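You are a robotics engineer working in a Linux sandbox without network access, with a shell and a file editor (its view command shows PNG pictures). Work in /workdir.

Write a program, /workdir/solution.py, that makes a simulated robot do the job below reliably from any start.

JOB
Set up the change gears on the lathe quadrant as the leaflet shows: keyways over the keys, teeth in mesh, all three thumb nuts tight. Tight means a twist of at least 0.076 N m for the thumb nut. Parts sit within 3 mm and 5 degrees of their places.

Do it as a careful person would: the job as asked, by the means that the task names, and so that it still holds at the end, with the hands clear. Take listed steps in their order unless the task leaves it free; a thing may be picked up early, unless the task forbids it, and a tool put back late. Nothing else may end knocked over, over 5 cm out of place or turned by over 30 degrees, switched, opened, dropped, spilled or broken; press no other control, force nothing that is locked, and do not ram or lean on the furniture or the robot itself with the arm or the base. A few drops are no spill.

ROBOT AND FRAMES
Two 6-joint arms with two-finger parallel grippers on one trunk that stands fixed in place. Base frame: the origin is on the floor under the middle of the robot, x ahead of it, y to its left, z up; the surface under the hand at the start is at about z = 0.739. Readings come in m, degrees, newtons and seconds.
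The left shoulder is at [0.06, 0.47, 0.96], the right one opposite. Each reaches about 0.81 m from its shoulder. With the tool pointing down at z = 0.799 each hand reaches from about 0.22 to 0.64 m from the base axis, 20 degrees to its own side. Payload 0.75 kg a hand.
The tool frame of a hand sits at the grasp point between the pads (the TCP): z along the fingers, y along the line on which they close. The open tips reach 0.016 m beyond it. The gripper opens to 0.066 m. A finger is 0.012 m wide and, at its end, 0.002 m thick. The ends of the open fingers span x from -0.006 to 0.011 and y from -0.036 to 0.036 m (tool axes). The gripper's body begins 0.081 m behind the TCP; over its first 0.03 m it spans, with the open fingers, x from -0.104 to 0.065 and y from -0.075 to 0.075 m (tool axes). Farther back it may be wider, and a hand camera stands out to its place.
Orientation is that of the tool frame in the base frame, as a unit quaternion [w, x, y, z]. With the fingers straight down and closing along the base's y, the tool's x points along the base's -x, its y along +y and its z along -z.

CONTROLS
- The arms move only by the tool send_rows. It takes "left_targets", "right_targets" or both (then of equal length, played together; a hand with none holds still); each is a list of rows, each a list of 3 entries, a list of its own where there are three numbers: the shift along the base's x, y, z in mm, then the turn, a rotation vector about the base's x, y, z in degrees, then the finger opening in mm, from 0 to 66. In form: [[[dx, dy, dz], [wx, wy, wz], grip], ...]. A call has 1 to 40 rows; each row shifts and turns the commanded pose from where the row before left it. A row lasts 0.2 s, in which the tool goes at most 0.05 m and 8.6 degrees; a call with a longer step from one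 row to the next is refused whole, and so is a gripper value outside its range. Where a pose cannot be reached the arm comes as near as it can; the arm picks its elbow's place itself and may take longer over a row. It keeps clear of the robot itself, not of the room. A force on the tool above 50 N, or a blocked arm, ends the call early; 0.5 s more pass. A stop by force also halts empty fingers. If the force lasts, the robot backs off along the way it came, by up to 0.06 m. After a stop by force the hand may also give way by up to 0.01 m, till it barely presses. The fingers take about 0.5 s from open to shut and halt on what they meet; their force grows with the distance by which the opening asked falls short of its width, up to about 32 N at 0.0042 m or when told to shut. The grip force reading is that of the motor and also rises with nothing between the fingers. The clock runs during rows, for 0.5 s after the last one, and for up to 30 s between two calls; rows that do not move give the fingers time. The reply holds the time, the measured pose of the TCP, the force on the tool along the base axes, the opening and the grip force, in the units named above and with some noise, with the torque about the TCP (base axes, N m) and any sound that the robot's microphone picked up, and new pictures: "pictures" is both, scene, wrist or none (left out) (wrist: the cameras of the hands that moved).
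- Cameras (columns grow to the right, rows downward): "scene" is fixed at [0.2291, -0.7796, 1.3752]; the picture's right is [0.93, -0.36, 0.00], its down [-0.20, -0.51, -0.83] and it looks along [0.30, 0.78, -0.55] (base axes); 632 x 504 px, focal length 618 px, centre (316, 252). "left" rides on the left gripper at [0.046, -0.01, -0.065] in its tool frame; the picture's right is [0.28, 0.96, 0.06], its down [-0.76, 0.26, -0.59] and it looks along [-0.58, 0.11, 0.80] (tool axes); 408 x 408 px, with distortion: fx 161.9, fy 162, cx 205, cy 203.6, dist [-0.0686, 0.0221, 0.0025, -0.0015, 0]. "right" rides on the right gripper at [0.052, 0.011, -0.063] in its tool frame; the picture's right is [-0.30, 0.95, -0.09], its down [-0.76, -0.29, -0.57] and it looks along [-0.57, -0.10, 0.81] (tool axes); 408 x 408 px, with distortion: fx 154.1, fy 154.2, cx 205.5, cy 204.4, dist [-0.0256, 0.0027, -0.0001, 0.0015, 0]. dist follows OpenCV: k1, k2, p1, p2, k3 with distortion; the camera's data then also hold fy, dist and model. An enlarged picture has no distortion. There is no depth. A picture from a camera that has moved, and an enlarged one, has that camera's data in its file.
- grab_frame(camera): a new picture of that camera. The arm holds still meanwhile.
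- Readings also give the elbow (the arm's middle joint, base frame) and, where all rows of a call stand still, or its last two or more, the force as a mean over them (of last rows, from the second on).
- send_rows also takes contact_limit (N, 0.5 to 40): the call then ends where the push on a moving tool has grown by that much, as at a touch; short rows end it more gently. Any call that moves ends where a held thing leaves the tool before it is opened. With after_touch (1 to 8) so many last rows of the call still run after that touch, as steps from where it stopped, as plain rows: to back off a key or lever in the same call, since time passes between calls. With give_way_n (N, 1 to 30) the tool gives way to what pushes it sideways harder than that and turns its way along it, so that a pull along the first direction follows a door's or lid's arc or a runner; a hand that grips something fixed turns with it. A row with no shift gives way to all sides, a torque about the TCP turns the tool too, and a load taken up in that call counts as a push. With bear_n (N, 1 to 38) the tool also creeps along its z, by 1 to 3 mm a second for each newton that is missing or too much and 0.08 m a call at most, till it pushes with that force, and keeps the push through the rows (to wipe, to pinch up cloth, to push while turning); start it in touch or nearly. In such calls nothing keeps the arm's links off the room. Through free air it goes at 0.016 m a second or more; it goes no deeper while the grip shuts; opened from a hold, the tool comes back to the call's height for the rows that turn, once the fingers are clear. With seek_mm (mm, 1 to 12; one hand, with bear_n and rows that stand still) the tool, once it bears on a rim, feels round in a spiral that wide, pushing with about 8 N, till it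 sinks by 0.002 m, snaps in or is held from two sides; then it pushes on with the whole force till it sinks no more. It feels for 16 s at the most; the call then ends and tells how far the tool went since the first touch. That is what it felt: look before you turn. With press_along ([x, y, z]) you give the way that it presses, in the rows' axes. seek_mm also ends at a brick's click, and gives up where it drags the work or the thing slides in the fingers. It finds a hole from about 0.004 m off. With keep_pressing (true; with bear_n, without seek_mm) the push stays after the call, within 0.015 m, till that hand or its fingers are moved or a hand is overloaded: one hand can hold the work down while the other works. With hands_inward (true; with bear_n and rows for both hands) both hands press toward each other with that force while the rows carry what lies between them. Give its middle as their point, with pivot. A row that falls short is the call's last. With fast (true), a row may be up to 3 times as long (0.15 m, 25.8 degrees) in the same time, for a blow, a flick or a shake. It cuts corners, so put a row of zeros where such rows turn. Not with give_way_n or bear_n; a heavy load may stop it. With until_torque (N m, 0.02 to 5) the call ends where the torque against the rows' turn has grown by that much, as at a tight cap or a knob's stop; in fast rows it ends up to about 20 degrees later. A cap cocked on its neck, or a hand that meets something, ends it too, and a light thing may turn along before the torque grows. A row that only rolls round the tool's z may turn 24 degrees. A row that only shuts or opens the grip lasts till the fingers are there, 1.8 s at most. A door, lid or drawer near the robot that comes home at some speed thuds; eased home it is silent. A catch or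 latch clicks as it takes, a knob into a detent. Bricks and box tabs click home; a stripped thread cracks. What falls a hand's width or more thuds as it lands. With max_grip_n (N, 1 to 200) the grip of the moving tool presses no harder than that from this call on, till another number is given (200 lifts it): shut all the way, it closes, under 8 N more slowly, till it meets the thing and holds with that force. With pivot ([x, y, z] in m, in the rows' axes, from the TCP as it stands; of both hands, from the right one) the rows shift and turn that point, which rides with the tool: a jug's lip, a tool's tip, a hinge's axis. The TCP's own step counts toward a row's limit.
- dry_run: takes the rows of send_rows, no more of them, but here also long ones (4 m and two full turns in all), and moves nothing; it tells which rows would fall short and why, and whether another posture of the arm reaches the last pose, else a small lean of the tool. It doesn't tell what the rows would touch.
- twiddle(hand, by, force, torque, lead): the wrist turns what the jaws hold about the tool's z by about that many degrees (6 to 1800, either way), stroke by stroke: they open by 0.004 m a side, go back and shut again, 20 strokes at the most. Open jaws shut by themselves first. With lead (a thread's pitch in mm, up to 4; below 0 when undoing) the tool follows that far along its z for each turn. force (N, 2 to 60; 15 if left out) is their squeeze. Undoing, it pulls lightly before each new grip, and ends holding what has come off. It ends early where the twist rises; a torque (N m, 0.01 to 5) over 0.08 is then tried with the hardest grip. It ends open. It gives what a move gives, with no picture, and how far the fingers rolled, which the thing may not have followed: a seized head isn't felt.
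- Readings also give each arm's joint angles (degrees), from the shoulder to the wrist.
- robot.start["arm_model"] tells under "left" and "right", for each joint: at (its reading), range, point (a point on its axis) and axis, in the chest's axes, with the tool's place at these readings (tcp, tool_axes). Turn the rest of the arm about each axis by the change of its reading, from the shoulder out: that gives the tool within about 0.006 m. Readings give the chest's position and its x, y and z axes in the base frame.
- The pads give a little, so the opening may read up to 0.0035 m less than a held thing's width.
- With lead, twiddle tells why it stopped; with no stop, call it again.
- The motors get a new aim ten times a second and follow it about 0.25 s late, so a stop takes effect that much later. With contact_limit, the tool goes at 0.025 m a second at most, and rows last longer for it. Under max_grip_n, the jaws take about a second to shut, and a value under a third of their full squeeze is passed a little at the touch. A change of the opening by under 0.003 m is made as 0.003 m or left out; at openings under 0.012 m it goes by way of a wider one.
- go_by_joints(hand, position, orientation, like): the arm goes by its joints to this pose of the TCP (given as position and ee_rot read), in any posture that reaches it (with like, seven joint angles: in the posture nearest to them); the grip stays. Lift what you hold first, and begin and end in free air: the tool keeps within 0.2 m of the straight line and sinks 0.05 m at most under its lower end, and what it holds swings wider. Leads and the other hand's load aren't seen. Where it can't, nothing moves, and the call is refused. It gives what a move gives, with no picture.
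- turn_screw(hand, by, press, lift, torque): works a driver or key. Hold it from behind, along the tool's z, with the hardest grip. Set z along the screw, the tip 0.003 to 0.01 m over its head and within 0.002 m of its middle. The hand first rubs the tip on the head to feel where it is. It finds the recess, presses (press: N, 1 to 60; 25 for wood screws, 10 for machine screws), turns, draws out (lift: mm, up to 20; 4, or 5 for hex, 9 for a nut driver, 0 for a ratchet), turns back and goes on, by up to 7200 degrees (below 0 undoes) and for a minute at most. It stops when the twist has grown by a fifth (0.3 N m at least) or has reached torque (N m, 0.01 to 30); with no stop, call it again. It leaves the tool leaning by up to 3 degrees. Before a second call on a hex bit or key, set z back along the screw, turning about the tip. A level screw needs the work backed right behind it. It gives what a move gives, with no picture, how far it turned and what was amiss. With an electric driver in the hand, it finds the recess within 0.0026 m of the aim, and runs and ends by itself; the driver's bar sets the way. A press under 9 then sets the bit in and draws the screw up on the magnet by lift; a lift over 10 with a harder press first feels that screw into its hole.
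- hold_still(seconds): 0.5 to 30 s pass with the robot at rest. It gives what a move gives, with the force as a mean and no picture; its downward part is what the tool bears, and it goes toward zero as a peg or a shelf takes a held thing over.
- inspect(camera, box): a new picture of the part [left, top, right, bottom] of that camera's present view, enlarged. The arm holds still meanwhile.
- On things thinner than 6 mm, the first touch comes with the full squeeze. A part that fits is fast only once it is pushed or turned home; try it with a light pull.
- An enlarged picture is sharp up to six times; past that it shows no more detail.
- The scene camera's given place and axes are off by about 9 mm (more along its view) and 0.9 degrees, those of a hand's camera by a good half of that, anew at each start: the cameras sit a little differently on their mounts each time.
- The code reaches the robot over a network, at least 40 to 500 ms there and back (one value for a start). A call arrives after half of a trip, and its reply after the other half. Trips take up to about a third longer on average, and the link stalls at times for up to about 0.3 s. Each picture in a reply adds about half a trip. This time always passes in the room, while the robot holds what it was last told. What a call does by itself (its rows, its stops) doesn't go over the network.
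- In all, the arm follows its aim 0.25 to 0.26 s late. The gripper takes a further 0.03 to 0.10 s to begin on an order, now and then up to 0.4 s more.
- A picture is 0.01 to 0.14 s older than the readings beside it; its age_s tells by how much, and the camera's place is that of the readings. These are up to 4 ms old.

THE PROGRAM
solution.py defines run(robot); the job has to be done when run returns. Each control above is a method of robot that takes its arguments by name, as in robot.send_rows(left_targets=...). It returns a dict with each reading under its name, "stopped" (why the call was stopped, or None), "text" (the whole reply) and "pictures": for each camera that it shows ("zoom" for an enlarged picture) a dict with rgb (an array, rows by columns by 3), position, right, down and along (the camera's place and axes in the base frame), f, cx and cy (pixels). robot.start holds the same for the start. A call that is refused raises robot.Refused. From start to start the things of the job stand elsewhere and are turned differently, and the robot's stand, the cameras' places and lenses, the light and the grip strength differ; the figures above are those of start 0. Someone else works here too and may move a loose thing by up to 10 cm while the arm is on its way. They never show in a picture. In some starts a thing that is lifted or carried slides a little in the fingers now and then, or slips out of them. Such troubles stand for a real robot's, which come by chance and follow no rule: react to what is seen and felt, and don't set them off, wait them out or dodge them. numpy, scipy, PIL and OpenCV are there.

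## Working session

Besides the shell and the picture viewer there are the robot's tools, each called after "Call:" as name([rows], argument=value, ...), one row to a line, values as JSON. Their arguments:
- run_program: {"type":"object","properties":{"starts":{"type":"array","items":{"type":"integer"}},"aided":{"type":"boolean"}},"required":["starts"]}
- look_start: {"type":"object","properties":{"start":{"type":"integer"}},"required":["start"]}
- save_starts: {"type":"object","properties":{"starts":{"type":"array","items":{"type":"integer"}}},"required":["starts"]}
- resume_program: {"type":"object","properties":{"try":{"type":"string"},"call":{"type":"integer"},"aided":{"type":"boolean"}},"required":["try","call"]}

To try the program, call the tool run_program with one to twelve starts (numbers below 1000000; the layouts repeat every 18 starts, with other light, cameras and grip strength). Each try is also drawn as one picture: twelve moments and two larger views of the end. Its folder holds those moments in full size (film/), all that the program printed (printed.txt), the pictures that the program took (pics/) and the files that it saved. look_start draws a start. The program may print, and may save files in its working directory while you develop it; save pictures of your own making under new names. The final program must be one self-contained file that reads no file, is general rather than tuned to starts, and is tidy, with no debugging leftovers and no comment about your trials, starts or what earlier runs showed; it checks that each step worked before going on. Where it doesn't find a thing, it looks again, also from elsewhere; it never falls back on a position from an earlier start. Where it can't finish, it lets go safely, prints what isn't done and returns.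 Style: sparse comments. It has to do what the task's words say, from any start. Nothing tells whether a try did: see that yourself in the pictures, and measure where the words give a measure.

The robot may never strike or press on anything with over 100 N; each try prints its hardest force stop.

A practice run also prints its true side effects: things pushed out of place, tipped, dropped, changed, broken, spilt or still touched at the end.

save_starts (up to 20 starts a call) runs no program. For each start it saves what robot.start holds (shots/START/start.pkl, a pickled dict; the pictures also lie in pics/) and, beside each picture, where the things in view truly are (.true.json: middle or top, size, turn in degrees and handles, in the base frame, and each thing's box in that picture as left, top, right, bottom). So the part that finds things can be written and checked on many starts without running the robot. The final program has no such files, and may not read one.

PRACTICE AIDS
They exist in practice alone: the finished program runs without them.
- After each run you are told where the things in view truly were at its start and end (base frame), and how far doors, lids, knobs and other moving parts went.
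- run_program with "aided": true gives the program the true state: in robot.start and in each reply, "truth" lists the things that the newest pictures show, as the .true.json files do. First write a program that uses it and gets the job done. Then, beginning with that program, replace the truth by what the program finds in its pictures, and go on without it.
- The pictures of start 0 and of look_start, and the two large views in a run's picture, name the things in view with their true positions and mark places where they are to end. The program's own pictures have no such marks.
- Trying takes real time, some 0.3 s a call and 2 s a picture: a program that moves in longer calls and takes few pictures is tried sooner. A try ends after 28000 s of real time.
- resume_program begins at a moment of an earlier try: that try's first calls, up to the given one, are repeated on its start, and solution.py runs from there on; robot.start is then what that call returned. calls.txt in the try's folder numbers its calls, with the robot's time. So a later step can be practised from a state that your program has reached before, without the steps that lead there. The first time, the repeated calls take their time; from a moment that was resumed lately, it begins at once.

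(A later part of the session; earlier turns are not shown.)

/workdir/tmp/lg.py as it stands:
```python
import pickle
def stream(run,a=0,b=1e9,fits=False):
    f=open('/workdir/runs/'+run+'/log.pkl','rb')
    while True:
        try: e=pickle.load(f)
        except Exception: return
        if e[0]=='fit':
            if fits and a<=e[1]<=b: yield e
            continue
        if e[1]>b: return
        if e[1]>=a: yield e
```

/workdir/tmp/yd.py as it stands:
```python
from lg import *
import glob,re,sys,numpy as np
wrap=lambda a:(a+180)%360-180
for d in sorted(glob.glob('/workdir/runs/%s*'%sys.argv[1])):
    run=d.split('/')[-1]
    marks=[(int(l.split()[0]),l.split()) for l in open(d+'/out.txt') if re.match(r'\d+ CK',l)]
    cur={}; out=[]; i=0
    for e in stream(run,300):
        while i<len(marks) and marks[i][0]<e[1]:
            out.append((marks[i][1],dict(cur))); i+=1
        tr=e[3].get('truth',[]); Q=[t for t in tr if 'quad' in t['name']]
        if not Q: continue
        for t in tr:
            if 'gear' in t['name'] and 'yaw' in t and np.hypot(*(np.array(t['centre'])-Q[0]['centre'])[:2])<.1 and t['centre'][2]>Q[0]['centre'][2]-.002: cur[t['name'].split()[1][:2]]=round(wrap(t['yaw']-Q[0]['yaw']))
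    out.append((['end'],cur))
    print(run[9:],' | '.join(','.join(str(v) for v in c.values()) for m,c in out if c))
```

```bash
cd /workdir; cat src/e_arm.py; cat src/h_job.py; cat src/i_run.py
```

```text
from d_belief import *
#---


# ---------------------------------------------------------------- the arms

JOINTS = [0, 1, 3, 4, 5, 6]
FRICTION = np.array([0.3, 0.73, 0.46, 0.12, 0.12, 0.3])  # how far each joint trails its command
SAG = np.array([0, 4.6, 1.5, 6.7, 3.6, 0])  # degrees for each metre of the hand's lever
STIFFNESS = np.array([0.75, 4.6, 4.0, 0.17, 0.65, 0.18])  # N m a degree
FOLDED = 147  # the elbow's angle at which the arm nears itself
DOWN = np.diag([-1.0, 1.0, -1.0])


class Chain:
    """Kinematics of one arm."""

    def __init__(self, start, side):
        model = start["arm_model"][side]
        chest = pose(np.array(start["chest position"]) * 1000, np.array(start["chest axes"]).T)
        self.zero, self.range = np.array(model["at"])[JOINTS], np.array(model["range"])[JOINTS]
        self.range[2, 1] = min(self.range[2, 1], FOLDED)
        self.points = apply(chest, np.array(model["point"])[JOINTS] * 1000)
        self.axes = unit(np.array(model["axis"])[JOINTS] @ chest[:3, :3].T)
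        axes = Rotation.from_matrix(chest[:3, :3] @ np.array(model["tool_axes"]).T).as_matrix()
        self.tool = pose(apply(chest, np.array(model["tcp"]) * 1000), axes)
        self.shoulder, elbow, wrist = self.points[[1, 2, 4]]
        self.wrist, self.links = apply(inv(self.tool), wrist), norm([elbow - self.shoulder, wrist - elbow], axis=1)

    def forward(self, q):
        """The tool's pose and its derivative by the joint angles."""
        T, axes, points = np.eye(4), [], []
        for a, p, R in zip(self.axes, self.points, rot(self.axes * (q - self.zero)[:, None])):
            axes.append(T[:3, :3] @ a)
            points.append(apply(T, p))
            T = T @ pose(p - R @ p, R)
        T = T @ self.tool
        return T, np.hstack([np.radians(np.cross(axes, T[:3, 3] - points)), axes]).T

    def sag(self, q):
        T, J = self.forward(q)
        levers = np.degrees((lever(T[:3, :3] @ [-30, 0, -100]) @ J)[2]) / 1000
        levers[1] -= 0.88 * levers[2]
        return SAG * levers

    def stretch(self, T):
        return norm(apply(T, self.wrist) - self.shoulder) / self.links.sum()

    def bend(self, T):
        """The angle between forearm and tool. A nearly straight wrist steers badly."""
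        out, (upper, fore) = apply(T, self.wrist) - self.shoulder, self.links
        dip = np.degrees(np.arccos((out @ out + fore ** 2 - upper ** 2) / (2 * fore * norm(out))))
        return angle(rot(dip * unit(np.cross(Z, out))) @ out, T[:3, 2])

    def inverse(self, T, q=None):
        out = apply(T, self.wrist) - self.shoulder
        T = pose(T[:3, 3] - out * max(1 - 0.99 / self.stretch(T), 0), T)
        if q is None:
            q = self.zero.copy()
            q[0] += wrap(heading(out) - heading(self.points[4] - self.shoulder)) * self.axes[0, 2]
            F, J = self.forward(q)
            q[5] = wrap(q[5] + (heading(T[:3, 1]) - heading(F[:3, 1])) * np.sign(J[5, 5]))
        for _ in range(25):
            F, J = self.forward(q)
            error = offset(T, F)
            step = np.linalg.solve(J.T @ J + 1e-4 * np.eye(6), J.T @ error)
            q = q + step * min(1, 25 / (abs(step).max() + 1e-9))
            if abs(step).max() < 0.05:
                break
        return q


def send(moves):
    """Plays rows for one arm, or for both at once."""
    arms, n = list(moves), max(map(len, moves.values()))
    for rows in moves.values():
        rows += [[[0, 0, 0], [0, 0, 0], rows[-1][2]]] * (n - len(rows))
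    for i in range(0, n, 40):
        reply = arms[0].robot.send_rows(**{f"{arm.side}_targets": moves[arm][i:i + 40] for arm in arms})
        for arm in arms:
            arm.note(reply)
        if any(arm.stopped or arm.short for arm in arms):
            break


def follow(paths, learn=0.25):
    """Leads the arms through these joint angles and learns how far they sag."""
    send({arm: arm.rows(arm.commands(path)) for arm, path in paths.items()})
    for arm, path in paths.items():
        if arm.stopped:
            raise Setback(arm.stopped)
        if not arm.short:
            arm.bias = np.clip(arm.bias + learn * np.clip(path[-1] - arm.q, -1.5, 1.5), -5, 5)


class Arm:
    """Moves the tool to true poses. `hold` is the pose of the held `part` in the tool's frame."""
    scaled, blur = False, 0.002

    def __init__(self, robot, side, belief):
        self.robot, self.side, self.belief = robot, side, belief
        self.chain, self.block = Chain(robot.start, side), belief.reserve([1.5, 1.5, 1.5, 3, 3, 3])
        self.sign = np.sign(self.chain.shoulder[1])
        self.bias, self.part, self.hold = np.zeros(6), None, None
        self.note(robot.start)
        self.command, self.adrift, self.gap = self.order(self.q), True, min(self.opening, 66)
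        self.camera = Camera(robot, side, belief, self)

    def note(self, reply):
        get = lambda name: np.array(reply[f"{self.side}_{name}"])
        self.read = pose(get("position") * 1000, Rotation.from_quat(np.roll(get("ee_rot"), -1)).as_matrix())
        self.angles, self.twist = get("joint angles"), -get("moment") @ self.read[:3, 2]
        self.q = self.chain.inverse(self.read, self.angles[JOINTS])
        self.opening, self.stopped = get("opening") * 1000, reply.get("stopped")
        self.short = any(key.startswith(f"{self.side} hand out of reach") for key in reply)
        if self.stopped or self.short:
            self.command, self.adrift = self.read if self.stopped else self.order(self.q), True

    def renew_command(self):
        """After a stop the commanded pose is only roughly known. This sets it anew, in free air."""
        if self.adrift:
            T = self.chain.forward(self.q + self.chain.sag(self.q))[0]
            with contextlib.suppress(self.robot.Refused):
                reply = self.robot.go_by_joints(
                    hand=self.side, position=(T[:3, 3] / 1000).tolist(), like=self.angles.tolist(),
                    orientation=np.roll(Rotation.from_matrix(T[:3, :3]).as_quat(), 1).tolist())
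                self.command, self.adrift, self.bias = T, False, np.zeros(6)
                self.note(reply)

    def order(self, q):
        """The pose to command so that the soft joints come to these angles."""
        return self.chain.forward(q + self.chain.sag(q) + self.bias)[0]

    @property
    def offsets(self):
        return self.belief.x[self.block]

    def state(self, q=None):
        T, J = self.chain.forward((self.q if q is None else q) + self.offsets)
        return T, J @ np.eye(Belief.SIZE)[self.block]

    @property
    def pose(self):
        return self.state()[0]

    def aim(self, p, lean=0.0, roll=0.0, sway=0.0):
        """The tool at `p`, pointing down but for a lean away from the shoulder and a sway across."""
        return pose(p, rot(heading(p - self.chain.shoulder) * Z) @ rot([sway, -lean, 0]) @ rot(roll * Z) @ DOWN)

    def joints_for(self, T):
        q = self.chain.inverse(T) - self.offsets
        return np.r_[q[:5], wrap(q[5])]

    def reaches(self, T, caution=1.0):
        if self.chain.stretch(T) > 0.98 - 0.02 * caution:
            return False
        q, spare = self.joints_for(T), caution * np.array([5, 3, 5, 5, 5, 20])
        return bool(np.all((q > self.chain.range[:, 0] + spare) & (q < self.chain.range[:, 1] - spare)))

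    def facing(self, p, distance, lean=0, roll=0, sway=0):
        """A pose within reach in which the fingers point at `p` from that distance."""
        poses = [self.aim(p, a, roll, sway) @ pose(-distance * Z) for a in (*range(lean, 56, 5), -15, -30, 55)]
        return next((T for T in poses if self.reaches(T)), poses[-1])

    def rows(self, poses, gaps=None, turn=8.2):
        rows = []
        for i, T in enumerate(poses):
            d, self.command = offset(T, self.command), T
            n = int(max(norm(d[:3]) / 45, norm(d[3:]) / turn)) + 1
            rows += [[(d[:3] / n).tolist(), (d[3:] / n).tolist(), float(gaps[i] if gaps else self.gap)]] * n
        return rows

    def commands(self, path):
        """Poses that lead the joints by as much as friction holds them back."""
        last, poses = self.q, []
        for q in path:
            lead = FRICTION * np.clip((q - last) * len(path) / 0.15, -1, 1)
            if not poses and len(path) > 1:
                poses.append(self.order(last + lead))
            poses.append(self.order(q + lead))
            last = q
        return poses

    def path(self, T, n):
        start, q, path = self.pose, self.q + self.offsets, []
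        for i in range(n):
            q = self.chain.inverse(nudge(start, offset(T, start) * (i + 1) / n), q)
            path.append(q - self.offsets)
        return path

    def line(self, T, step=6.0, learn=0.25):
        d = offset(T, self.pose)
        follow({self: self.path(T, int(max(norm(d[:3]) / step, norm(d[3:]) / 6)) + 1)}, learn)

    def swing(self, T):
        """Goes by the joints, but without sagging on the way."""
        change, start, path = self.joints_for(T) - self.q, self.pose[2, 3], []
        n = int(abs(change / [3, 3, 4, 5, 5, 7]).max()) + 3
        speed = np.minimum(np.minimum(np.arange(1, n + 1), np.arange(n, 0, -1)), 3)
        for k in np.cumsum(speed) / speed.sum():
            q = self.q + self.offsets + change * k
            F = self.chain.forward(q)[0]
            path.append(self.chain.inverse(raised(F, start + k * (T[2, 3] - start) - F[2, 3]), q) - self.offsets)
        follow({self: path})

    def settle(self, T, tolerance, tries=8):
        """The joints stick and slip, so aim again until the tool has come to rest close enough. Gives the miss."""
        for i in range(tries):
            self.line(T)
            error = offset(T, self.pose) / [1, 1, 2, 2, 2, 2]
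            if max(norm(error[:2]), abs(error[2:]).max()) < tolerance * (1 + i / tries):
                break
        return norm(error[:3])

    def bear(self, T, force, stir=0.0, twist=0.0):
        """Presses down at `T` with about that force while the wrist circles the fingertips."""
        q = self.chain.inverse(T, self.q + self.offsets)
        torques = -force * np.degrees(self.chain.forward(q)[1][2]) / 1000
        q = q - self.offsets + torques / STIFFNESS + FRICTION * np.clip(torques / 2, -1, 1) ** 3
        k = np.linspace(0, 1, 24 if stir or twist else 4)
        sway = np.c_[1.3 * stir * np.cos(25 * k), 0.8 * stir * np.sin(25 * k), twist * np.sin(4 * np.pi * k)]
        sway *= np.sin(np.pi * k)[:, None]
        send({self: self.rows([self.order(q + np.r_[0, 0, 0, d]) for d in sway])})

    def grip(self, *gaps):
        gaps = np.clip(gaps, 0, 66).tolist()
        self.gap = gaps[-1]
        send({self: self.rows([self.command] * len(gaps), gaps)})

    def roll(self, by, lead=0.0, step=7.5):
        turns = np.linspace(0, by, int(np.ceil(abs(by) / step)) + 1)[1:]
        poses = [self.command @ pose(lead * a / 360 * Z) @ spin(a) for a in turns]
        send({self: self.rows(poses, turn=step + 0.5)})

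    def clasp(self, width, slack=2.5):
        """Shuts the fingers gently and tells whether they hold something that wide."""
        self.grip(*np.arange(min(self.gap, width + 7), width - 7, -3.2), 0)
        return abs(self.opening + 1 - width) < slack

    def release(self):
        self.line(self.pose, learn=0)
        self.grip(*self.opening + np.array([-1, 3, 7, 7]))
from g_hands import *
#---


# ---------------------------------------------------------------- the job

LEAFLET = [(BUSH, "A", PLATE), (BUSH, "B", PLATE), (BUSH, "C", PLATE),
           (IRON, "B", LOWER), (STEEL, "A", LOWER), (SPACER, "C", LOWER),
           (BRASS, "B", UPPER), (FIBRE, "C", UPPER), (SPACER, "A", UPPER),
           (NUT, "A", SHOULDER), (NUT, "B", SHOULDER), (NUT, "C", SHOULDER)]
KEY_TURNS, KEY_PLAY = {"A": 0.6, "B": -1.0, "C": -2.2}, 1.2
MATES = {STEEL: IRON, FIBRE: BRASS}
PITCH, STROKE = 1.25, 290
TIGHT = 0.076  # N m


class Job(Hands):

    def __init__(self, robot):
        super().__init__(robot)
        self.refused, self.keys, self.home = robot.Refused, dict(KEY_TURNS), None

    def persist(self, step, *args, tries=16):
        """Repeats a step until it works, putting things in order after each setback."""
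        trouble = None
        for self.setbacks in range(tries):
            try:
                if trouble:
                    self.let_all_go()
                if not self.quadrant.found:
                    self.locate_quadrant()
                return step(*args)
            except (Setback, self.refused) as setback:
                trouble = setback
                trace("SETBACK", setback)
        raise Failure(trouble)

    def let_all_go(self):
        for arm in self.arms:
            if arm.part and arm.opening < 6:
                self.let_go(arm, None)
            elif arm.part:
                self.set_aside(arm)
            elif arm.gap < arm.opening:
                arm.release()

    def stand_clear(self):
        for action in [self.let_all_go] + [lambda arm=arm: self.rest(arm) for arm in self.arms]:
            try:
                action()
            except (Setback, self.refused) as setback:
                print(f"The hands may not be clear: {setback}.")

    def survey(self):
        for arm in self.arms:
            if not any(self.see_fingers(self.peer(self.quadrant.pose[:3, 3] + dx * X, 170, arm).arm)
                       for dx in (-120, -190, -50, 20)):
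                raise Failure(f"the {arm.side} camera does not show the fingers")
            self.persist(self.calibrate, arm, [(170, 20, 0, 0), (120, 10, 45, 0), (150, 35, -45, 15),
                                               (110, 10, 0, -15), (200, 10, -20, 0)], tries=3)
        self.clear_view()
        self.map_boards(self.scene.snap(around([450, 0, TABLE], [300, 640, 0])))
        self.search(self.scene, PATCHES)
        self.home = self.quadrant.pose

    def draw_near(self):
        """Brings the quadrant to where both hands can work on it from straight above."""
        self.locate_parts(*KIT)
        askew = wrap(heading(self.home[:3, 1]), 180)
        Q = self.home @ spin(np.clip(askew, 5, 25) - askew)
        middle = apply(Q, np.r_[np.add(STUDS["A"], STUDS["C"]) / 2, 0])
        dx = max(285 - middle[0], STAND[0] + 35 - apply(Q, FOOTPRINT * self.belief.scale)[:, 0].min())
        self.move_quadrant([pose([dx, y - middle[1], 0]) @ Q for y in (0, 15, -15)], STUD, PLATE)

    def get_bearings(self):
        for arm in self.arms[::-1]:
            self.rise(arm)
            arm.grip(66)
            self.calibrate(arm, [(90, 0, roll, 0) for roll in (-140, -70, 0, 70, 140)])

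    def meshing(self, kind, stud, near):
        """The turn of the gear, next to `near`, at which its teeth fall between those of its mate."""
        if kind not in MATES:
            return near
        line = heading(np.subtract(STUDS[stud], STUDS["B"]))
        turn = line + 180 + (MATES[kind].teeth * (line - self.keys["B"]) - 180) / kind.teeth
        return near + wrap(turn - near, 360 / kind.teeth)

    def coax(self, arm, T, twist):
        """Stirs a part that has caught at `T`. Gives how far that let it sink."""
        lead = np.zeros(6)
        for stir in (0.7, 1.0, 1.3):
            arm.bear(nudge(T, lead), 4, stir, twist)
            error = offset(arm.pose, T)
            trace("coax", stir, error.round(1))
            if error[2] < -1.2:
                return -error[2]
            lead[:2] -= 0.6 * error[:2]
        return 0

    def press(self, arm, at, z, bottom, most):
        """Pushes down through the poses `at(z)`, no harder than it takes. Gives the height that it got to."""
        force, lead = 5, np.zeros(6)
        for _ in range(30):
            arm.bear(nudge(at(z - 1), lead), force)
            error = offset(arm.pose, at(z))
            if arm.stopped:
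                return z
            z += error[2] / self.belief.scale
            trace("press", force, z, error.round(1), tshow(arm))
            if z < bottom - 2.5 or (force == most and error[2] > -0.5):
                break
            force = min(force + 5 * (error[2] > -3), most)
            lead[:2] = np.clip(lead - 0.4 * error, -3, 3)[:2]
        arm.bear(at(z), 2)
        return z

    def thread(self, arm, stud, bottom):
        """Lowers the held part over its stud. Where it stays caught, lifts it, looks and aims anew."""
        kind, turn = arm.part.kind, self.keys[stud]
        if bottom == UPPER:
            turn += 0.8 * (self.meshing(kind, stud, turn) - turn)

        def at(z):
            return putting(arm, kind, self.quadrant.seat(stud, z, turn), arm.hold)

        z = TIP + 12
        self.travel(arm, at(z))
        for attempt in range(8):
            self.watch_hold(arm)
            self.watch_quadrant(arm)
            if angle(at(z)[:3, 2], -Z) > 10:
                raise Setback(f"the {kind.name} has swung between the fingers")
            if z > TIP + 5:
                arm.settle(at(TIP + 5), 1.3, 3)
            z = min(z, (SHOULDER if kind in TIGHT_FITS else TIP) + 3.3)
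            sunk = arm.settle(at(z), 0.6, 6) < 1.8
            while sunk:
                z = self.lower(arm, at, z, bottom - 3)
                trace("thread", kind.name, stud, attempt, z, bottom, tshow(arm))
                if self.centred(arm, stud, 1.1 + 0.1 * attempt) if kind is NUT else z < bottom + 1.3:
                    return
                sunk = kind is not NUT and self.coax(arm, at(z), min(attempt, 4))
                z -= sunk
                if kind in TIGHT_FITS and z < SHOULDER + 1:
                    z, sunk = self.press(arm, at, z, SHOULDER, 12), False
                    if z < SHOULDER - 2 and self.engaged(arm):
                        turn = self.meshing(kind, stud, KEY_TURNS[stud]) if bottom == LOWER else turn
                        self.lower(arm, at, z, bottom - 3)
                        return
            z = max(z, SHOULDER if kind in TIGHT_FITS else 0) + 5
            arm.line(raised(arm.pose, 5) if kind is NUT else at(z), learn=0)
        raise Setback(f"the {kind.name} does not go over stud {stud}")

    def centred(self, arm, stud, slack):
        """Tells whether the held nut sits square on the end of its stud."""
        self.watch_hold(arm)
        self.watch_quadrant(arm)
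        T = inv(self.quadrant.seat(stud, TIP)) @ arm.pose @ arm.hold
        trace("centred", T[:3, 3].round(1), angle(T[:3, 2], Z))
        return norm(T[:2, 3]) < slack and T[2, 3] < 4 and angle(T[:3, 2], Z) < 10

    def engaged(self, arm):
        """Tells whether the held part has gone onto the bush, rather than tipped between the fingers."""
        self.watch_hold(arm)
        T = inv(self.quadrant.pose) @ arm.pose @ arm.hold
        trace("engaged", T[2, 3] / self.belief.scale, angle(T[:3, 2], Z))
        return T[2, 3] / self.belief.scale < SHOULDER - 1 and angle(T[:3, 2], Z) < 5

    def examine(self, kind, stud, z):
        """Pose of the part that is about that high on the stud, seen from the stud's foot; None if it is not there."""
        camera = self.peer(self.quadrant.seat(stud, z + kind.height)[:3, 3], 70, self.working)
        self.watch_quadrant(camera.arm, 2.5, 2)
        for doubt in ((1.5, 2, 3), (4, 5, 5)):
            guess = self.quadrant.seat(stud, z, self.keys[stud])
            T = self.measure(camera, kind.on_stud(z), guess, *doubt)
            if T is not None and norm(offset(T, guess)[:2]) < 2.5:
                T = inv(self.quadrant.seat(stud, 0)) @ T
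                self.keys[stud] = heading(T[:3, 0])
                trace("EXAMINE", kind.name, stud, (offset(T, np.eye(4)) / [1, 1, self.belief.scale, 1, 1, 1]).round(1), tshow(camera.arm))
                return pose(T[:3, 3] / self.belief.scale, T)
        return None

    def nearest_part(self, kind, stud):
        self.locate_parts(kind)
        loose = [part for part in self.parts if part.kind is kind and part.place == "table"]
        if not loose:
            raise Failure(f"no {kind.name} can be found")
        return min(loose, key=lambda part: norm(part.middle - self.quadrant.seat(stud, UPPER)[:3, 3]))

    def fetch(self, part, stud, bottom):
        """Puts the part on its stud, or, where the grip does not suit that, on the table for a better one."""
        kind, seat = part.kind, self.quadrant.seat(stud, bottom, self.keys[stud])
        arm = self.pick(part, seat)
        T = putting(arm, kind, seat, arm.hold)
        if self.suits(arm, kind, T, self.obstacles(seat[:3, 3])) > 60 or not arm.reaches(T, 0.4):
            return self.set_aside(arm)
        self.thread(arm, stud, TIP if kind is NUT else bottom)
        if kind is NUT:
            arm.roll(120, PITCH)
        self.let_go(arm, "table")

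    def push_home(self, kind, stud, T, bottom):
        """Presses a tight part down its bush with the fingertips, nearer to its high side. Gives its new pose."""
        arm, aside, start = self.working, np.clip(np.degrees(T[2, 0]) * 3, -4, 4), max(T[2, 3], UPPER) + 4

        def at(z):
            seat = self.quadrant.seat(stud, z + kind.height, self.keys[stud]) @ pose(aside * (T[2, 3] < bottom + 4) * X)
            inward = seat[:3, 0] @ (seat[:3, 3] - arm.chain.shoulder) < 0
            return seat @ spin(180 * inward) @ pose(R=DOWN) @ pose(-FINGER_TIP.mean(0) * [1, 0, 1])

        self.travel(arm, at(TIP + 15))
        self.watch_quadrant(arm)
        arm.grip(*[(20.2 if kind is SPACER else 22) * self.belief.scale] * 3)
        arm.settle(at(start), 0.6, 5)
        z = self.lower(arm, at, start, bottom - 3)
        if z > bottom + 8:
            self.keys[stud] = self.meshing(kind, stud, self.keys[stud])
        z = self.press(arm, at, z, bottom, 42)
        return self.quadrant.seat(stud, max(z, bottom), self.keys[stud])

    def mount(self, kind, stud, bottom):
        """Looks how far the part has got and does what is left, until it is seen on its seat."""
        pushes = 0
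        for _ in range(12):
            part = self.nearest_part(kind, stud)
            if kind in MATES:
                self.examine(MATES[kind], "B", bottom)
            x, y, z = apply(inv(self.quadrant.seat(stud, 0)), part.pose[:3, 3]) / self.belief.scale
            arrived = np.hypot(x, y) < 15 and (part.key_known or kind is not BUSH)
            T = self.examine(kind, stud, max(z, bottom)) if arrived else None
            if T is None and arrived and kind is NUT and part.key_known:
                part.place = None
            elif T is None or not bottom - 2 < T[2, 3] < {BUSH: PLATE + 3, NUT: TIP + 4}.get(kind, SHOULDER):
                if kind in TIGHT_FITS and T is None:
                    self.examine(BUSH_TOP, stud, PLATE)
                self.fetch(part, stud, bottom)
            elif kind in TIGHT_FITS and max(T[2, 3] - bottom - 0.5, angle(T[:3, 2], Z)) > 1 + 0.3 * min(pushes, 4):
                part.put(self.push_home(kind, stud, T, bottom), 3, 2, 5)
                pushes += 1
            else:
                if kind is NUT:
                    self.tighten(part, stud, T[2, 3])
                part.place = "stud"
                return self.quadrant.fitted.append((kind, np.r_[STUDS[stud], bottom]))
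        raise Setback(f"the {kind.name} does not go home on stud {stud}")

    def wind(self, arm, step, idle):
        """Turns the nut on by a stroke, in steps. Tells whether it took clearly more twist than a tight one must."""
        turned, twists = 0, [0]
        while turned + step <= STROKE:
            by = 2.5 if twists[-1] > TIGHT else step
            arm.roll(by, PITCH)
            turned += by
            twists.append(arm.twist - np.median(idle))
            trace("wind", turned, np.median(idle), twists[-1], arm.opening, tshow(arm))
            if twists[-1] > 3 * TIGHT or min(twists[-2:]) > 1.5 * TIGHT:
                return True
            idle.append(arm.twist)
        return False

    def tighten(self, nut, stud, z):
        """Runs the nut down stroke by stroke, until on its seat it has proved tight in two grips."""
        arm, scale, proofs, idle = self.nearest_arm(nut.middle), self.belief.scale, 0, [0.12] * 3

        def where():
            seat = self.quadrant.seat(stud, z)
            return grasp(NUT, seat, scale, heading(seat[:3, 3] - arm.chain.shoulder) + STROKE / 2, 0)

        def look():
            nonlocal z
            self.watch_quadrant(arm, 1.5, 2 + 4 * proofs)
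            T = self.measure(arm.camera, NUT.on_stud(z), self.quadrant.seat(stud, z), 1, 0.5, 1)
            if T is None:
                raise Setback(f"the nut is not seen on stud {stud}")
            nut.put(T, 3, 2, 5)
            z = (T[2, 3] - self.quadrant.pose[2, 3]) / scale

        self.travel(arm, raised(where(), 30))
        arm.grip(self.opening_for(NUT))
        self.close_in(arm, where, 9, look)
        for _ in range(18):
            arm.settle(where(), 0.45)
            if not arm.clasp(NUT.width * scale):
                raise Setback(f"the fingers missed the nut on stud {stud}")
            step = 3 if proofs else 7 if z < SHOULDER + 2.6 else STROKE / 5
            proofs = proofs + 1 if self.wind(arm, step, idle) else 0
            arm.grip(self.opening_for(NUT))
            if proofs == 2:
                return self.rise(arm)
            arm.roll(wrap(heading(arm.pose[:3, 1]) - heading(where()[:3, 1]) + 160) - 160, step=22)
            look()
        raise Setback(f"the nut on stud {stud} does not get tight")

    def put_back(self):
        self.persist(self.move_quadrant, [self.home], SPACER, UPPER + 2, tries=8)

    def key_turn(self, stud):
        """Which way the key on the stud points, by what shows it best when the stack is lined up."""
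        if stud != "A":
            self.examine(*{"B": (BRASS, stud, UPPER), "C": (BUSH_TOP, stud, PLATE)}[stud])
            return self.keys[stud]
        camera = self.peer(self.quadrant.seat(stud, SHOULDER)[:3, 3], 85)
        self.watch_quadrant(camera.arm, 2.5, 2)
        seat = self.quadrant.seat(stud, LOWER)
        return stamped_turn(camera.snap(apply(seat, STEEL.points), 15), camera.to_view(seat))

    def line_up(self, kind, stud, z):
        """The gears run free. Where a key has strayed from the leaflet's drawing, turns it back by this part."""
        for _ in range(3 - self.setbacks):
            by = KEY_TURNS[stud] - self.key_turn(stud)
            trace("LINE", stud, by, [(t["name"][6:8], t["yaw"]) for t in RB.last.get("truth", []) if t["name"].endswith(("gear", "quadrant", "nut"))])
            if abs(by) < 2.3:
                return
            arm, seat = self.working, self.quadrant.seat(stud, z + 1.5)
            self.take_hold(arm, kind, inv(self.quadrant.pose) @ seat @ self.plan_grasp(arm, kind, seat))
            seat = self.quadrant.seat(stud, z)
            arm.settle(seat @ spin(by + KEY_PLAY * np.sign(by)) @ inv(seat) @ arm.pose, 0.4, 3)
            arm.release()

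    def steps(self):
        mounts, last_gear = [(self.mount, *item) for item in LEAFLET], LEAFLET.index((FIBRE, "C", UPPER))
        mounts[last_gear:last_gear] = [(self.line_up, BRASS, "B", UPPER), (self.line_up, SPACER, "C", LOWER)]
        return [(self.survey,), (self.draw_near,), (self.get_bearings,), *mounts, (self.put_back,),
                (self.line_up, SPACER, "A", UPPER)]
from h_job import *
#---


def run(robot):
    job = Job(robot)
    try:
        for step in job.steps():
            job.persist(*step)
    except Failure as failure:
        left = [f"{kind.name} on stud {stud}" for kind, stud, _ in LEAFLET[len(job.quadrant.fitted) - 1:]]
        print(f"Stopped: {failure}. Not done: {', '.join(left) or 'putting the quadrant back in order'}.")
    job.stand_clear()
```

```bash
cd /workdir; tmp/s 054 2>&1 | head -60; cat tmp/fn.sh; cat dev/rec.py | head -80
```

```text
== 054_start68
1421 [17 put_back   ] the fingers met something
1567 DONE
1567 time 4059.93
== 054_start69
1725 DONE
1725 time 3995.44
== 054_start70
1380 DONE
1380 time 3522.63
== 054_start71
134 [1 draw_near   ] stopped in row 7 (right hand): the held thing left the tool; the commanded pose 
946 [15 mount thumb nut B] the thumb nut is not where it was
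1519 DONE
1519 time 3618.54
== 054_start76
92 [1 draw_near   ] stopped in row 12 (right hand): the held thing left the tool; the commanded pose
1551 DONE
1551 time 3781.34
== 054_start77
300 [5 mount bush C 16.4] the bush has moved
1476 DONE
1476 time 3517.74
== 054_start78
155 [3 mount bush A 16.4] the bush has moved
587 [9 mount brass gear B] stopped in row 14 (right hand): the held thing left the tool; the commanded pose
1507 [17 put_back   ] stopped in row 7 (left hand): the force on the tool passed its limit at 50 N (th
1523 DONE
1523 time 3646.53
== 054_start79
1390 DONE
1390 time 3569.92
== 054_start80
1071 [16 mount thumb nut C] stopped in row 13 (right hand): the held thing left the tool; the commanded pose
1361 DONE
1361 time 3633.66
== 054_start81
392 [6 mount iron gear B] the fingers met something
415 [6 mount iron gear B] the fingers met something
438 [6 mount iron gear B] the fingers met something
461 [6 mount iron gear B] the fingers met something
484 [6 mount iron gear B] the fingers met something
507 [6 mount iron gear B] the fingers met something
531 [6 mount iron gear B] the fingers met something
840 [9 mount brass gear B] the fingers met something
862 [9 mount brass gear B] the fingers met something
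884 [9 mount brass gear B] the fingers met something
906 [9 mount brass gear B] the fingers met something
928 [9 mount brass gear B] the fingers met something
950 [9 mount brass gear B] the fingers met something
973 [9 mount brass gear B] the fingers met something
1176 [13 mount spacer A 29.4] the fingers met something
1200 [13 mount spacer A 29.4] the fingers met something
1224 [13 mount spacer A 29.4] the fingers met something
1248 [13 mount spacer A 29.4] the fingers met something
1486 [15 mount thumb nut B] the thumb nut is not where it was
1512 [15 mount thumb nut B] the fingers met something
1518 time 2906.79
== 054_start82
1604 DONE
r () 
{ 
    awk -v a=$2 -v b=$3 '$1>=a&&$1<=b' runs/$1/out.txt | grep -Ev "${4:-XXX}" | sed 's/  */ /g; s/\[ /[/g; s/array//g' | cut -c1-${5:-140}
}
#---


import pickle,time,os,traceback
cv2.setNumThreads(1)
np.set_printoptions(precision=2,suppress=True,linewidth=220,legacy='1.25')
_f=open('out.txt','w'); _log=open('log.pkl','wb'); RB=None
def say(*a): print(RB.n if RB else 0,*[f'{x:.2f}' if isinstance(x,(float,np.floating)) else x for x in a],file=_f,flush=True)
def _slim(r):
    r=dict(r); r.pop('text',None)
    if r.get('pictures'): r['pictures']={k:{**p,'rgb':cv2.imencode('.jpg',p['rgb'],[1,96,cv2.IMWRITE_JPEG_SAMPLING_FACTOR,cv2.IMWRITE_JPEG_SAMPLING_FACTOR_444])[1]} for k,p in r['pictures'].items()}
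    return r
def keep(*a): pickle.dump(a,_log); _log.flush()
class Rec:
    def __init__(s,robot):
        global RB; RB=s; s.r=robot; s.start=robot.start; s.Refused=robot.Refused; s.n=0; s.truth=robot.start.get('truth',[]); s.last=robot.start; keep('start',0,{},_slim(robot.start))
    def __getattr__(s,n):
        def f(**k):
            r=getattr(s.r,n)(**k); s.n+=1; keep(n,s.n,k,_slim(r)); s.last=r
            if r.get('pictures') and 'truth' in r: s.truth=r['truth']
            for p in (r.get('pictures') or {}).values(): p['n']=s.n
            odd=[l for l in r['text'].split('\n') if not l.startswith(('left_','right_','left joints','right joints','chest','clock','stops so far'))]
            if odd and n=='send_rows': say('TEXT',odd)
            return r
        return f
_vi=View.__init__
def _vinit(s,p): _vi(s,p); s.n=p.get('n',0)
View.__init__=_vinit
_fi=Fit.__init__
def _finit(s,views,edges,T,info): _fi(s,views,edges,T,info); s.edges=edges
Fit.__init__=_finit
def _fset(s,d): s.__dict__.update(d); s.view=d['views'][0] if 'views' in d else d['view']
Fit.__setstate__=_fset
def tpose(t): return pose([t['centre'][0]*1000,t['centre'][1]*1000,t['foot_top_z'][0]*1000],rot(t['yaw']*Z))
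def nameof(t): return getattr(getattr(t,'kind',None),'name',None) or getattr(t,'name',None) or getattr(t,'side','quadrant')
def terr(name,T):
    c=[t for t in RB.truth if name in t['name'] and 'foot_top_z' in t and name not in('left','right')]
    if not c: return ''
    t=min(c,key=lambda t:norm((tpose(t)-T)[:3,3])); return np.r_[(T-tpose(t))[:3,3],wrap(heading(T[:3,0])-t['yaw'])].round(1)
def tshow(arm):
    r=RB.last; s=arm.side; p=apply(arm.pose,16*Z)/1000
    T=[t for t in r.get('truth',[]) if 'foot_top_z' in t and 'quad' not in t['name'] and 'board' not in t['name'] and norm((np.array(t['centre'])-p)[:2])<.02]
    T=sorted(T,key=lambda t:t['foot_top_z'][0]); Q=[t for t in r.get('truth',[]) if 'quad' in t['name']]; q=Q[0]['yaw'] if Q else 0
    return f"F{r.get(s+'_force',[0,0,0])[2]:.0f} q{q:.0f} "+'|'.join(f"{t['name'].split()[1][:3]} {round(t['centre'][0]*1000)},{round(t['centre'][1]*1000)} {round(t['foot_top_z'][0]*1000)} y{wrap(t['yaw']-q):.0f} t{t.get('tilt')}" for t in (T[:1] if len(T)>1 and 'nut' not in T[-1]['name'] else [])+T[-1:])
def keepfit(name,fit,score): keep('fit',fit.view.n,{},dict(name=name,T=fit.T,edges=np.float32(fit.edges),score=score,info=fit.info,hidden=cv2.imencode('.png',fit.view.hidden)[1]))
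def trace(what,*a):
    if what in('look','measure'):
        cam,thing,fit,score,guess=a; keepfit(nameof(thing),fit,score)
        say(what,cam.name,nameof(thing),score,'seen',fit.seen,'inn',(both(cam.pose)@offset(fit.T,guess)).round(1),'err',terr(nameof(thing),cam.to_base(fit.T)))
    elif what=='keyed' and (a[0]=='thumb nut' or a[1]==0 and a[2]-a[3]>2.9): pass
    elif what=='identify':
        if len(a)>3:
            cam,spot,score,kind,tilt,fit=a; keepfit('id '+kind.name,fit,score); say('id',cam.name,spot.round(),score,kind.name,tilt,terr(kind.name,cam.to_base(fit.T)))
    else: say(what,*a)
    if what=='SETBACK':
        global NSET; NSET+=1
        if NSET>=MAXSET: raise Abort()
class _P(pickle.Pickler):
    def persistent_id(s,o):
        if isinstance(o,Rec): return 'RB'
        if o is RB.Refused: return 'RB.Refused'
        if isinstance(o,Kind) or (isinstance(o,type) and globals().get(o.__name__) is o): return next(k for k,v in globals().items() if v is o)
class _U(pickle.Unpickler):
    def persistent_load(s,k): return eval(k)
View.__getstate__=lambda s:{k:v for k,v in s.__dict__.items() if k in('q','T','f','c','size','n')}
class Abort(BaseException): pass
JOB=None; STEP=0; RESUME=None; MAXSET=20; NSET=0; LAST=99; SCRIPT=None
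def checkpoint(tag):
    with open(f'ck{RB.n}.pkl','wb') as f: _P(f).dump((JOB,STEP))
    say('CK',tag)
_thread=Job.thread
DROPS={}; DROPPED=set(); START=int(os.getcwd().split('start')[-1]) if 'start' in os.getcwd() else 0
def _th(s,arm,stud,bottom):
    if STEP>=DROPS.get(START,99) and STEP not in DROPPED:
        DROPPED.add(STEP); g=np.random.default_rng([START,STEP]); d=np.r_[g.normal(size=2)*g.choice([1.5,5,10]),g.uniform(0,25)]
        T=putting(arm,arm.part.kind,s.quadrant.seat(stud,TIP+8,s.keys[stud]),arm.hold)
        s.travel(arm,pose(d)@T); arm.grip(66,66); s.rise(arm); arm.grip(0,0); say('INJECT',d.round())
        checkpoint('dropped'); raise Setback('injected drop')
    return _thread(s,arm,stud,bottom)
Job.thread=_th
```

```bash
cd /workdir/tmp; python3 yd.py 054_start71; python3 yd.py 054_start82
```

```text
71 -1 | -7,-5 | -7,-6,-3 | -6,-6,-3,-7 | -3,-10,-3,0 | -3,-10,-3,0 | -2,-10,-3,0,-4 | -2,-11,-4,0,-4 | -2,-11,-4,0,-4 | -2,-11,-4,0,-4 | -2,-11,-4,0,-4 | 6,-25,-5,8,-8 | -8,-3,-3,-6,0
82 -1 | 8,2 | 8,2,-3 | 9,2,-3,8 | 1,10,-3,-2 | 1,10,-3,-2 | 1,10,-1,-2,-1 | 1,11,-1,-2,-1 | 1,11,-1,-2,-1 | 1,11,-2,-2,-2 | 0,11,-2,-2,-2 | 0,13,-2,-2,-2 | 6,1,-4,4,-5
```

```bash
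cd /workdir; cat tmp/yd.py; grep -n "CK\|^[0-9]* \[" runs/054_start82/out.txt | head -30 | cut -c1-100
```

```text
from lg import *
import glob,re,sys,numpy as np
wrap=lambda a:(a+180)%360-180
for d in sorted(glob.glob('/workdir/runs/%s*'%sys.argv[1])):
    run=d.split('/')[-1]
    marks=[(int(l.split()[0]),l.split()) for l in open(d+'/out.txt') if re.match(r'\d+ CK',l)]
    cur={}; out=[]; i=0
    for e in stream(run,300):
        while i<len(marks) and marks[i][0]<e[1]:
            out.append((marks[i][1],dict(cur))); i+=1
        tr=e[3].get('truth',[]); Q=[t for t in tr if 'quad' in t['name']]
        if not Q: continue
        for t in tr:
            if 'gear' in t['name'] and 'yaw' in t and np.hypot(*(np.array(t['centre'])-Q[0]['centre'])[:2])<.1 and t['centre'][2]>Q[0]['centre'][2]-.002: cur[t['name'].split()[1][:2]]=round(wrap(t['yaw']-Q[0]['yaw']))
    out.append((['end'],cur))
    print(run[9:],' | '.join(','.join(str(v) for v in c.values()) for m,c in out if c))
1:0 CK 0 survey
29:72 CK 1 draw_near
82:183 CK 2 get_bearings
93:207 CK 3 mount bush A 16.4
125:254 CK 4 mount bush B 16.4
154:298 CK 5 mount bush C 16.4
184:337 CK 6 mount iron gear B 19.4
231:416 CK 7 mount steel gear A 19.4
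305:540 CK 8 mount spacer C 19.4
354:613 CK 9 mount brass gear B 29.4
414:715 CK 10 line_up brass gear B 29.4
428:740 CK 11 line_up spacer C 19.4
433:743 CK 12 mount fibre gear C 29.4
484:829 CK 13 mount spacer A 29.4
510:869 CK 14 mount thumb nut A 39.9
629:1065 CK 15 mount thumb nut B 39.9
749:1268 CK 16 mount thumb nut C 39.9
899:1496 CK 17 put_back
927:1552 CK 18 line_up spacer A 29.4
```

```bash
cd /workdir; . tmp/fn.sh; r 054_start82 395 540 "look|hold|keyed" 150 | head -80
```

```text
396 lower 36.84 [0.4 -0.7 0.4 -0.1 0.1 -0. ]
397 lower 33.34 [-0.7 1.2 3.3 0.2 0. 0.1]
398 press 5 36.11 [-0.8 1.1 -0.5 0.1 -0.1 0.1] F8 q-68 bus 302,5 753 y-1 t0|iro 302,5 771 y-2 t2
399 press 10 35.52 [-0.5 0.9 -0.6 0.1 -0.1 0.1] F11 q-68 bus 302,5 753 y-1 t0|iro 302,5 772 y-2 t0
400 press 15 35.23 [-0.5 0.9 -0.3 0.1 -0.1 0.1] F16 q-68 bus 302,5 753 y-1 t0|iro 302,5 772 y-2 t0
401 press 20 33.00 [-0.8 0.4 -2.3 0.1 -0.1 0.2] F18 q-68 bus 302,5 753 y-1 t0|iro 302,4 770 y-1 t0
402 press 25 33.00 [-0.8 0.4 0. 0.1 -0.1 0.4] F24 q-68 bus 302,5 753 y-1 t0|iro 302,4 770 y-1 t0
403 press 30 32.02 [-0.7 0.4 -1. 0.1 -0. 0.5] F28 q-68 bus 302,5 753 y-1 t0|iro 302,4 768 y-1 t0
404 press 35 28.52 [-0.8 0.1 -3.6 0.1 -0. 0.5] F29 q-68 bus 302,5 753 y-1 t0|iro 302,4 765 y-1 t0
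405 press 35 25.22 [-0.8 0.2 -3.4 0. -0. 0.5] F30 q-68 bus 302,5 753 y-1 t0|iro 302,4 761 y-1 t0
406 press 35 20.65 [-0.8 0.2 -4.7 -0. 0. 0.5] F30 q-68 bus 302,5 753 y-1 t0|iro 302,4 757 y-1 t0
407 press 35 19.38 [-0.8 0.2 -1.3 -0. 0. 0.5] F33 q-68 bus 302,5 753 y-1 t0|iro 302,4 756 y-1 t0
408 press 40 19.38 [-0.7 0.2 0. 0. -0. 0.5] F39 q-68 bus 302,5 753 y-1 t0|iro 302,4 756 y-1 t0
409 press 42 19.29 [-0.6 0.3 -0.1 0. -0. 0.5] F46 q-68 bus 302,5 753 y-1 t0|iro 302,4 756 y-1 t0
416 measure right iron gear 0.70 seen 1.00 inn [-0.3 -0.7 0.2 0. -0. 0.2] err [-1.5 3. -1.5 -0.1]
416 EXAMINE iron gear B [0.5 -0.5 19.6 0. 0. -1.5] F0 q-68 bus 302,5 753 y-1 t0|iro 302,4 756 y-1 t0
416 CK 7 mount steel gear A 19.4
420 measure right iron gear 0.71 seen 1.00 inn [-0.3 -0.7 0.4 -0. -0. -0. ] err [-1.6 2.8 -1.3 -0.1]
420 EXAMINE iron gear B [0.5 -0.6 19.8 -0. -0. -1.6] F0 q-68 bus 302,5 753 y-1 t0|iro 302,4 756 y-1 t0
423 measure right bush 0.61 seen 1.00 inn [0.1 -0.1 0.6 -0. -0.2 0.6] err [-2.1 1.7 -1.2 0.9]
423 EXAMINE bush A [0.1 0.1 17. 0.1 -0.1 1.5] F0 q-68 bus 270,41 753 y1 t0
426 plan steel gear left 36.00 [(20, 0.9, 0)]
441 close_in [0.5 -0.2 -0.5 0.3 -0.1 -0.1]
442 clasp 42.40 43.26
445 measure left steel gear 0.69 seen 0.93 inn [-1.2 0.6 -0. 0.2 0.3 0.2] err [-2.1 3.8 -2.4 0.2]
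451 lower 2.50 [-0.5 0.1 -0.4 0. 0.2 -0.2]
452 lower -1.00 [-0.8 -0.3 -0.1 0. 0.2 -0.3]
453 lower -2 [-0.5 -0.6 0.9 -0.3 0.1 -0.3]
461 measure left iron gear 0.69 seen 1.00 inn [-0.5 -0.2 0.7 -0.1 0.1 -0. ] err [-1.8 3.4 -1. -0.1]
461 EXAMINE iron gear B [-0. -0.5 20.1 -0.1 -0.1 -1.6] F0 q-68 bus 302,5 753 y-1 t0|iro 302,4 756 y-1 t0
464 measure left bush 0.65 seen 1.00 inn [-0.2 0.1 0.5 -0.3 0.3 -0.1] err [-2. 2.3 -1.1 0.8]
464 EXAMINE bush A [-0.2 -0.2 16.9 -0.4 -0.2 1.3] F0 q-68 bus 270,41 753 y1 t0
467 plan steel gear left 8.06 [(0, 0.54, -79), (0, 0.79, 48)]
478 close_in [-0.7 0.1 -0.1 0.2 0.1 -0. ]
479 clasp 42.60 43.26
482 measure left steel gear 0.86 seen 0.94 inn [0.7 0.7 0.1 0.2 -0.5 0.3] err [-2.2 3.5 -0.5 -0.3]
485 measure left steel gear 0.82 seen 0.94 inn [-0.3 0.5 0. -0. -0.1 -0. ] err [-2. 2.7 -0.5 -0. ]
491 lower 39.70 [0.8 0.4 0.6 -0. -0.2 0.3]
492 lower 36.20 [-0.6 0.3 1.6 0.1 0. 0.1]
493 lower 32.70 [-0.4 -0.5 4.9 -0.1 -0.2 -0. ]
493 thread steel gear A 0 37.61 19.40 F11 q-68 bus 269,40 753 y1 t0|ste 270,40 774 y2 t0
494 coax 0.70 [-0.7 -0.1 -0.2 0.2 -0.1 -0. ]
495 coax 1.00 [-0.2 0.2 -0.4 0.3 0.1 -0. ]
496 coax 1.30 [-0.2 -0.3 -0.8 0.4 -0.1 -0.2]
497 press 5 36.74 [-0.2 -0.3 -0.9 0.3 -0.3 -0.2] F9 q-68 bus 269,41 753 y1 t0|ste 269,40 773 y1 t0
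499 measure left steel gear 0.79 seen 0.94 inn [-0. -0. -0.2 -0.2 0.1 -0.1] err [-1.1 3.1 -0.8 0.7]
499 engaged 36.60 0.17
500 lower 33.24 [-0.1 -0.2 3.5 -0. -0.2 -0.2]
508 measure left iron gear 0.60 seen 1.00 inn [-0.4 -0.2 0.8 -0.2 -0.2 0. ] err [-1.9 2.8 -0.7 -0.1]
508 EXAMINE iron gear B [0.1 -0.5 20.2 0.1 -0.2 -1.5] F0 q-68 bus 302,5 753 y-1 t0|iro 302,5 756 y-1 t0
511 measure left steel gear 0.83 seen 1.00 inn [0.2 -0.1 0.2 0. -0.6 -0.1] err [-1.7 3.5 -0.5 0.7]
511 EXAMINE steel gear A [0.2 0.1 36.8 0.5 -0.2 1.2] F0 q-68 bus 269,41 753 y1 t0|ste 270,40 773 y1 t0
518 lower 37.32 [1.1 -0.8 0.9 -0.2 -0.3 0.1]
519 lower 33.82 [0.8 -0.3 3.3 -0.1 -0.1 0. ]
520 press 5 36.98 [0.7 -0.3 -0.1 -0.1 -0.1 -0.2] F9 q-68 bus 269,41 753 y1 t0|ste 270,40 773 y1 t0
521 press 10 35.63 [0.5 0.1 -1.4 -0.2 -0.3 -0.2] F11 q-68 bus 269,41 753 y1 t0|ste 269,41 771 y2 t0
522 press 15 35.63 [0.5 0. -0. -0.2 -0.3 -0.2] F18 q-68 bus 269,41 753 y1 t0|ste 269,41 771 y2 t0
523 press 20 34.94 [0.2 0.4 -0.7 -0.3 -0.2 -0.1] F21 q-68 bus 269,41 753 y1 t0|ste 269,41 771 y2 t1
524 press 25 33.29 [-0. 0.6 -1.7 -0.3 -0.1 -0.1] F26 q-68 bus 269,41 753 y1 t0|ste 269,41 769 y2 t1
525 press 30 33.09 [-0.1 0.6 -0.2 -0.3 -0.1 -0.1] F31 q-68 bus 269,41 753 y1 t0|ste 269,41 769 y2 t1
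526 press 35 30.68 [-0.2 0.6 -2.5 -0.2 -0.2 0. ] F32 q-68 bus 269,41 753 y1 t0|ste 269,41 766 y2 t1
527 press 40 24.78 [-0.2 0.7 -6.1 -0. -0.2 0.1] F32 q-68 bus 269,41 753 y1 t0|ste 269,41 760 y2 t1
528 press 40 20.02 [-0.3 0.5 -4.9 -0.1 -0.2 0.1] F33 q-68 bus 269,41 753 y1 t0|ste 269,41 755 y2 t0
529 press 40 19.93 [-0.3 0.4 -0.1 -0.1 -0.2 0.1] F39 q-68 bus 269,41 753 y1 t0|ste 269,41 756 y2 t0
530 press 42 19.91 [-0.3 0.5 -0. -0.2 -0.2 0.1] F41 q-68 bus 269,41 752 y1 t0|ste 269,41 756 y2 t0
537 measure left iron gear 0.67 seen 1.00 inn [-0.2 0.3 1.1 -0. 0.1 -1.2] err [-1.5 3.3 -0.4 -10.3]
537 EXAMINE iron gear B [-0.3 -0.1 20.5 -0.1 0. -2.8] F0 q-68 bus 302,5 753 y7 t0|iro 302,5 756 y8 t0
540 measure left steel gear 0.83 seen 1.00 inn [-0.2 0.3 0.1 -0. -0.2 0.5] err [-1.1 2.8 -0.8 0.4]
540 EXAMINE steel gear A [-0.4 -0.1 19.9 0.2 -0.1 1.9] F0 q-68 bus 269,41 753 y1 t0|ste 269,41 756 y2 t0
540 CK 8 mount spacer C 19.4
```

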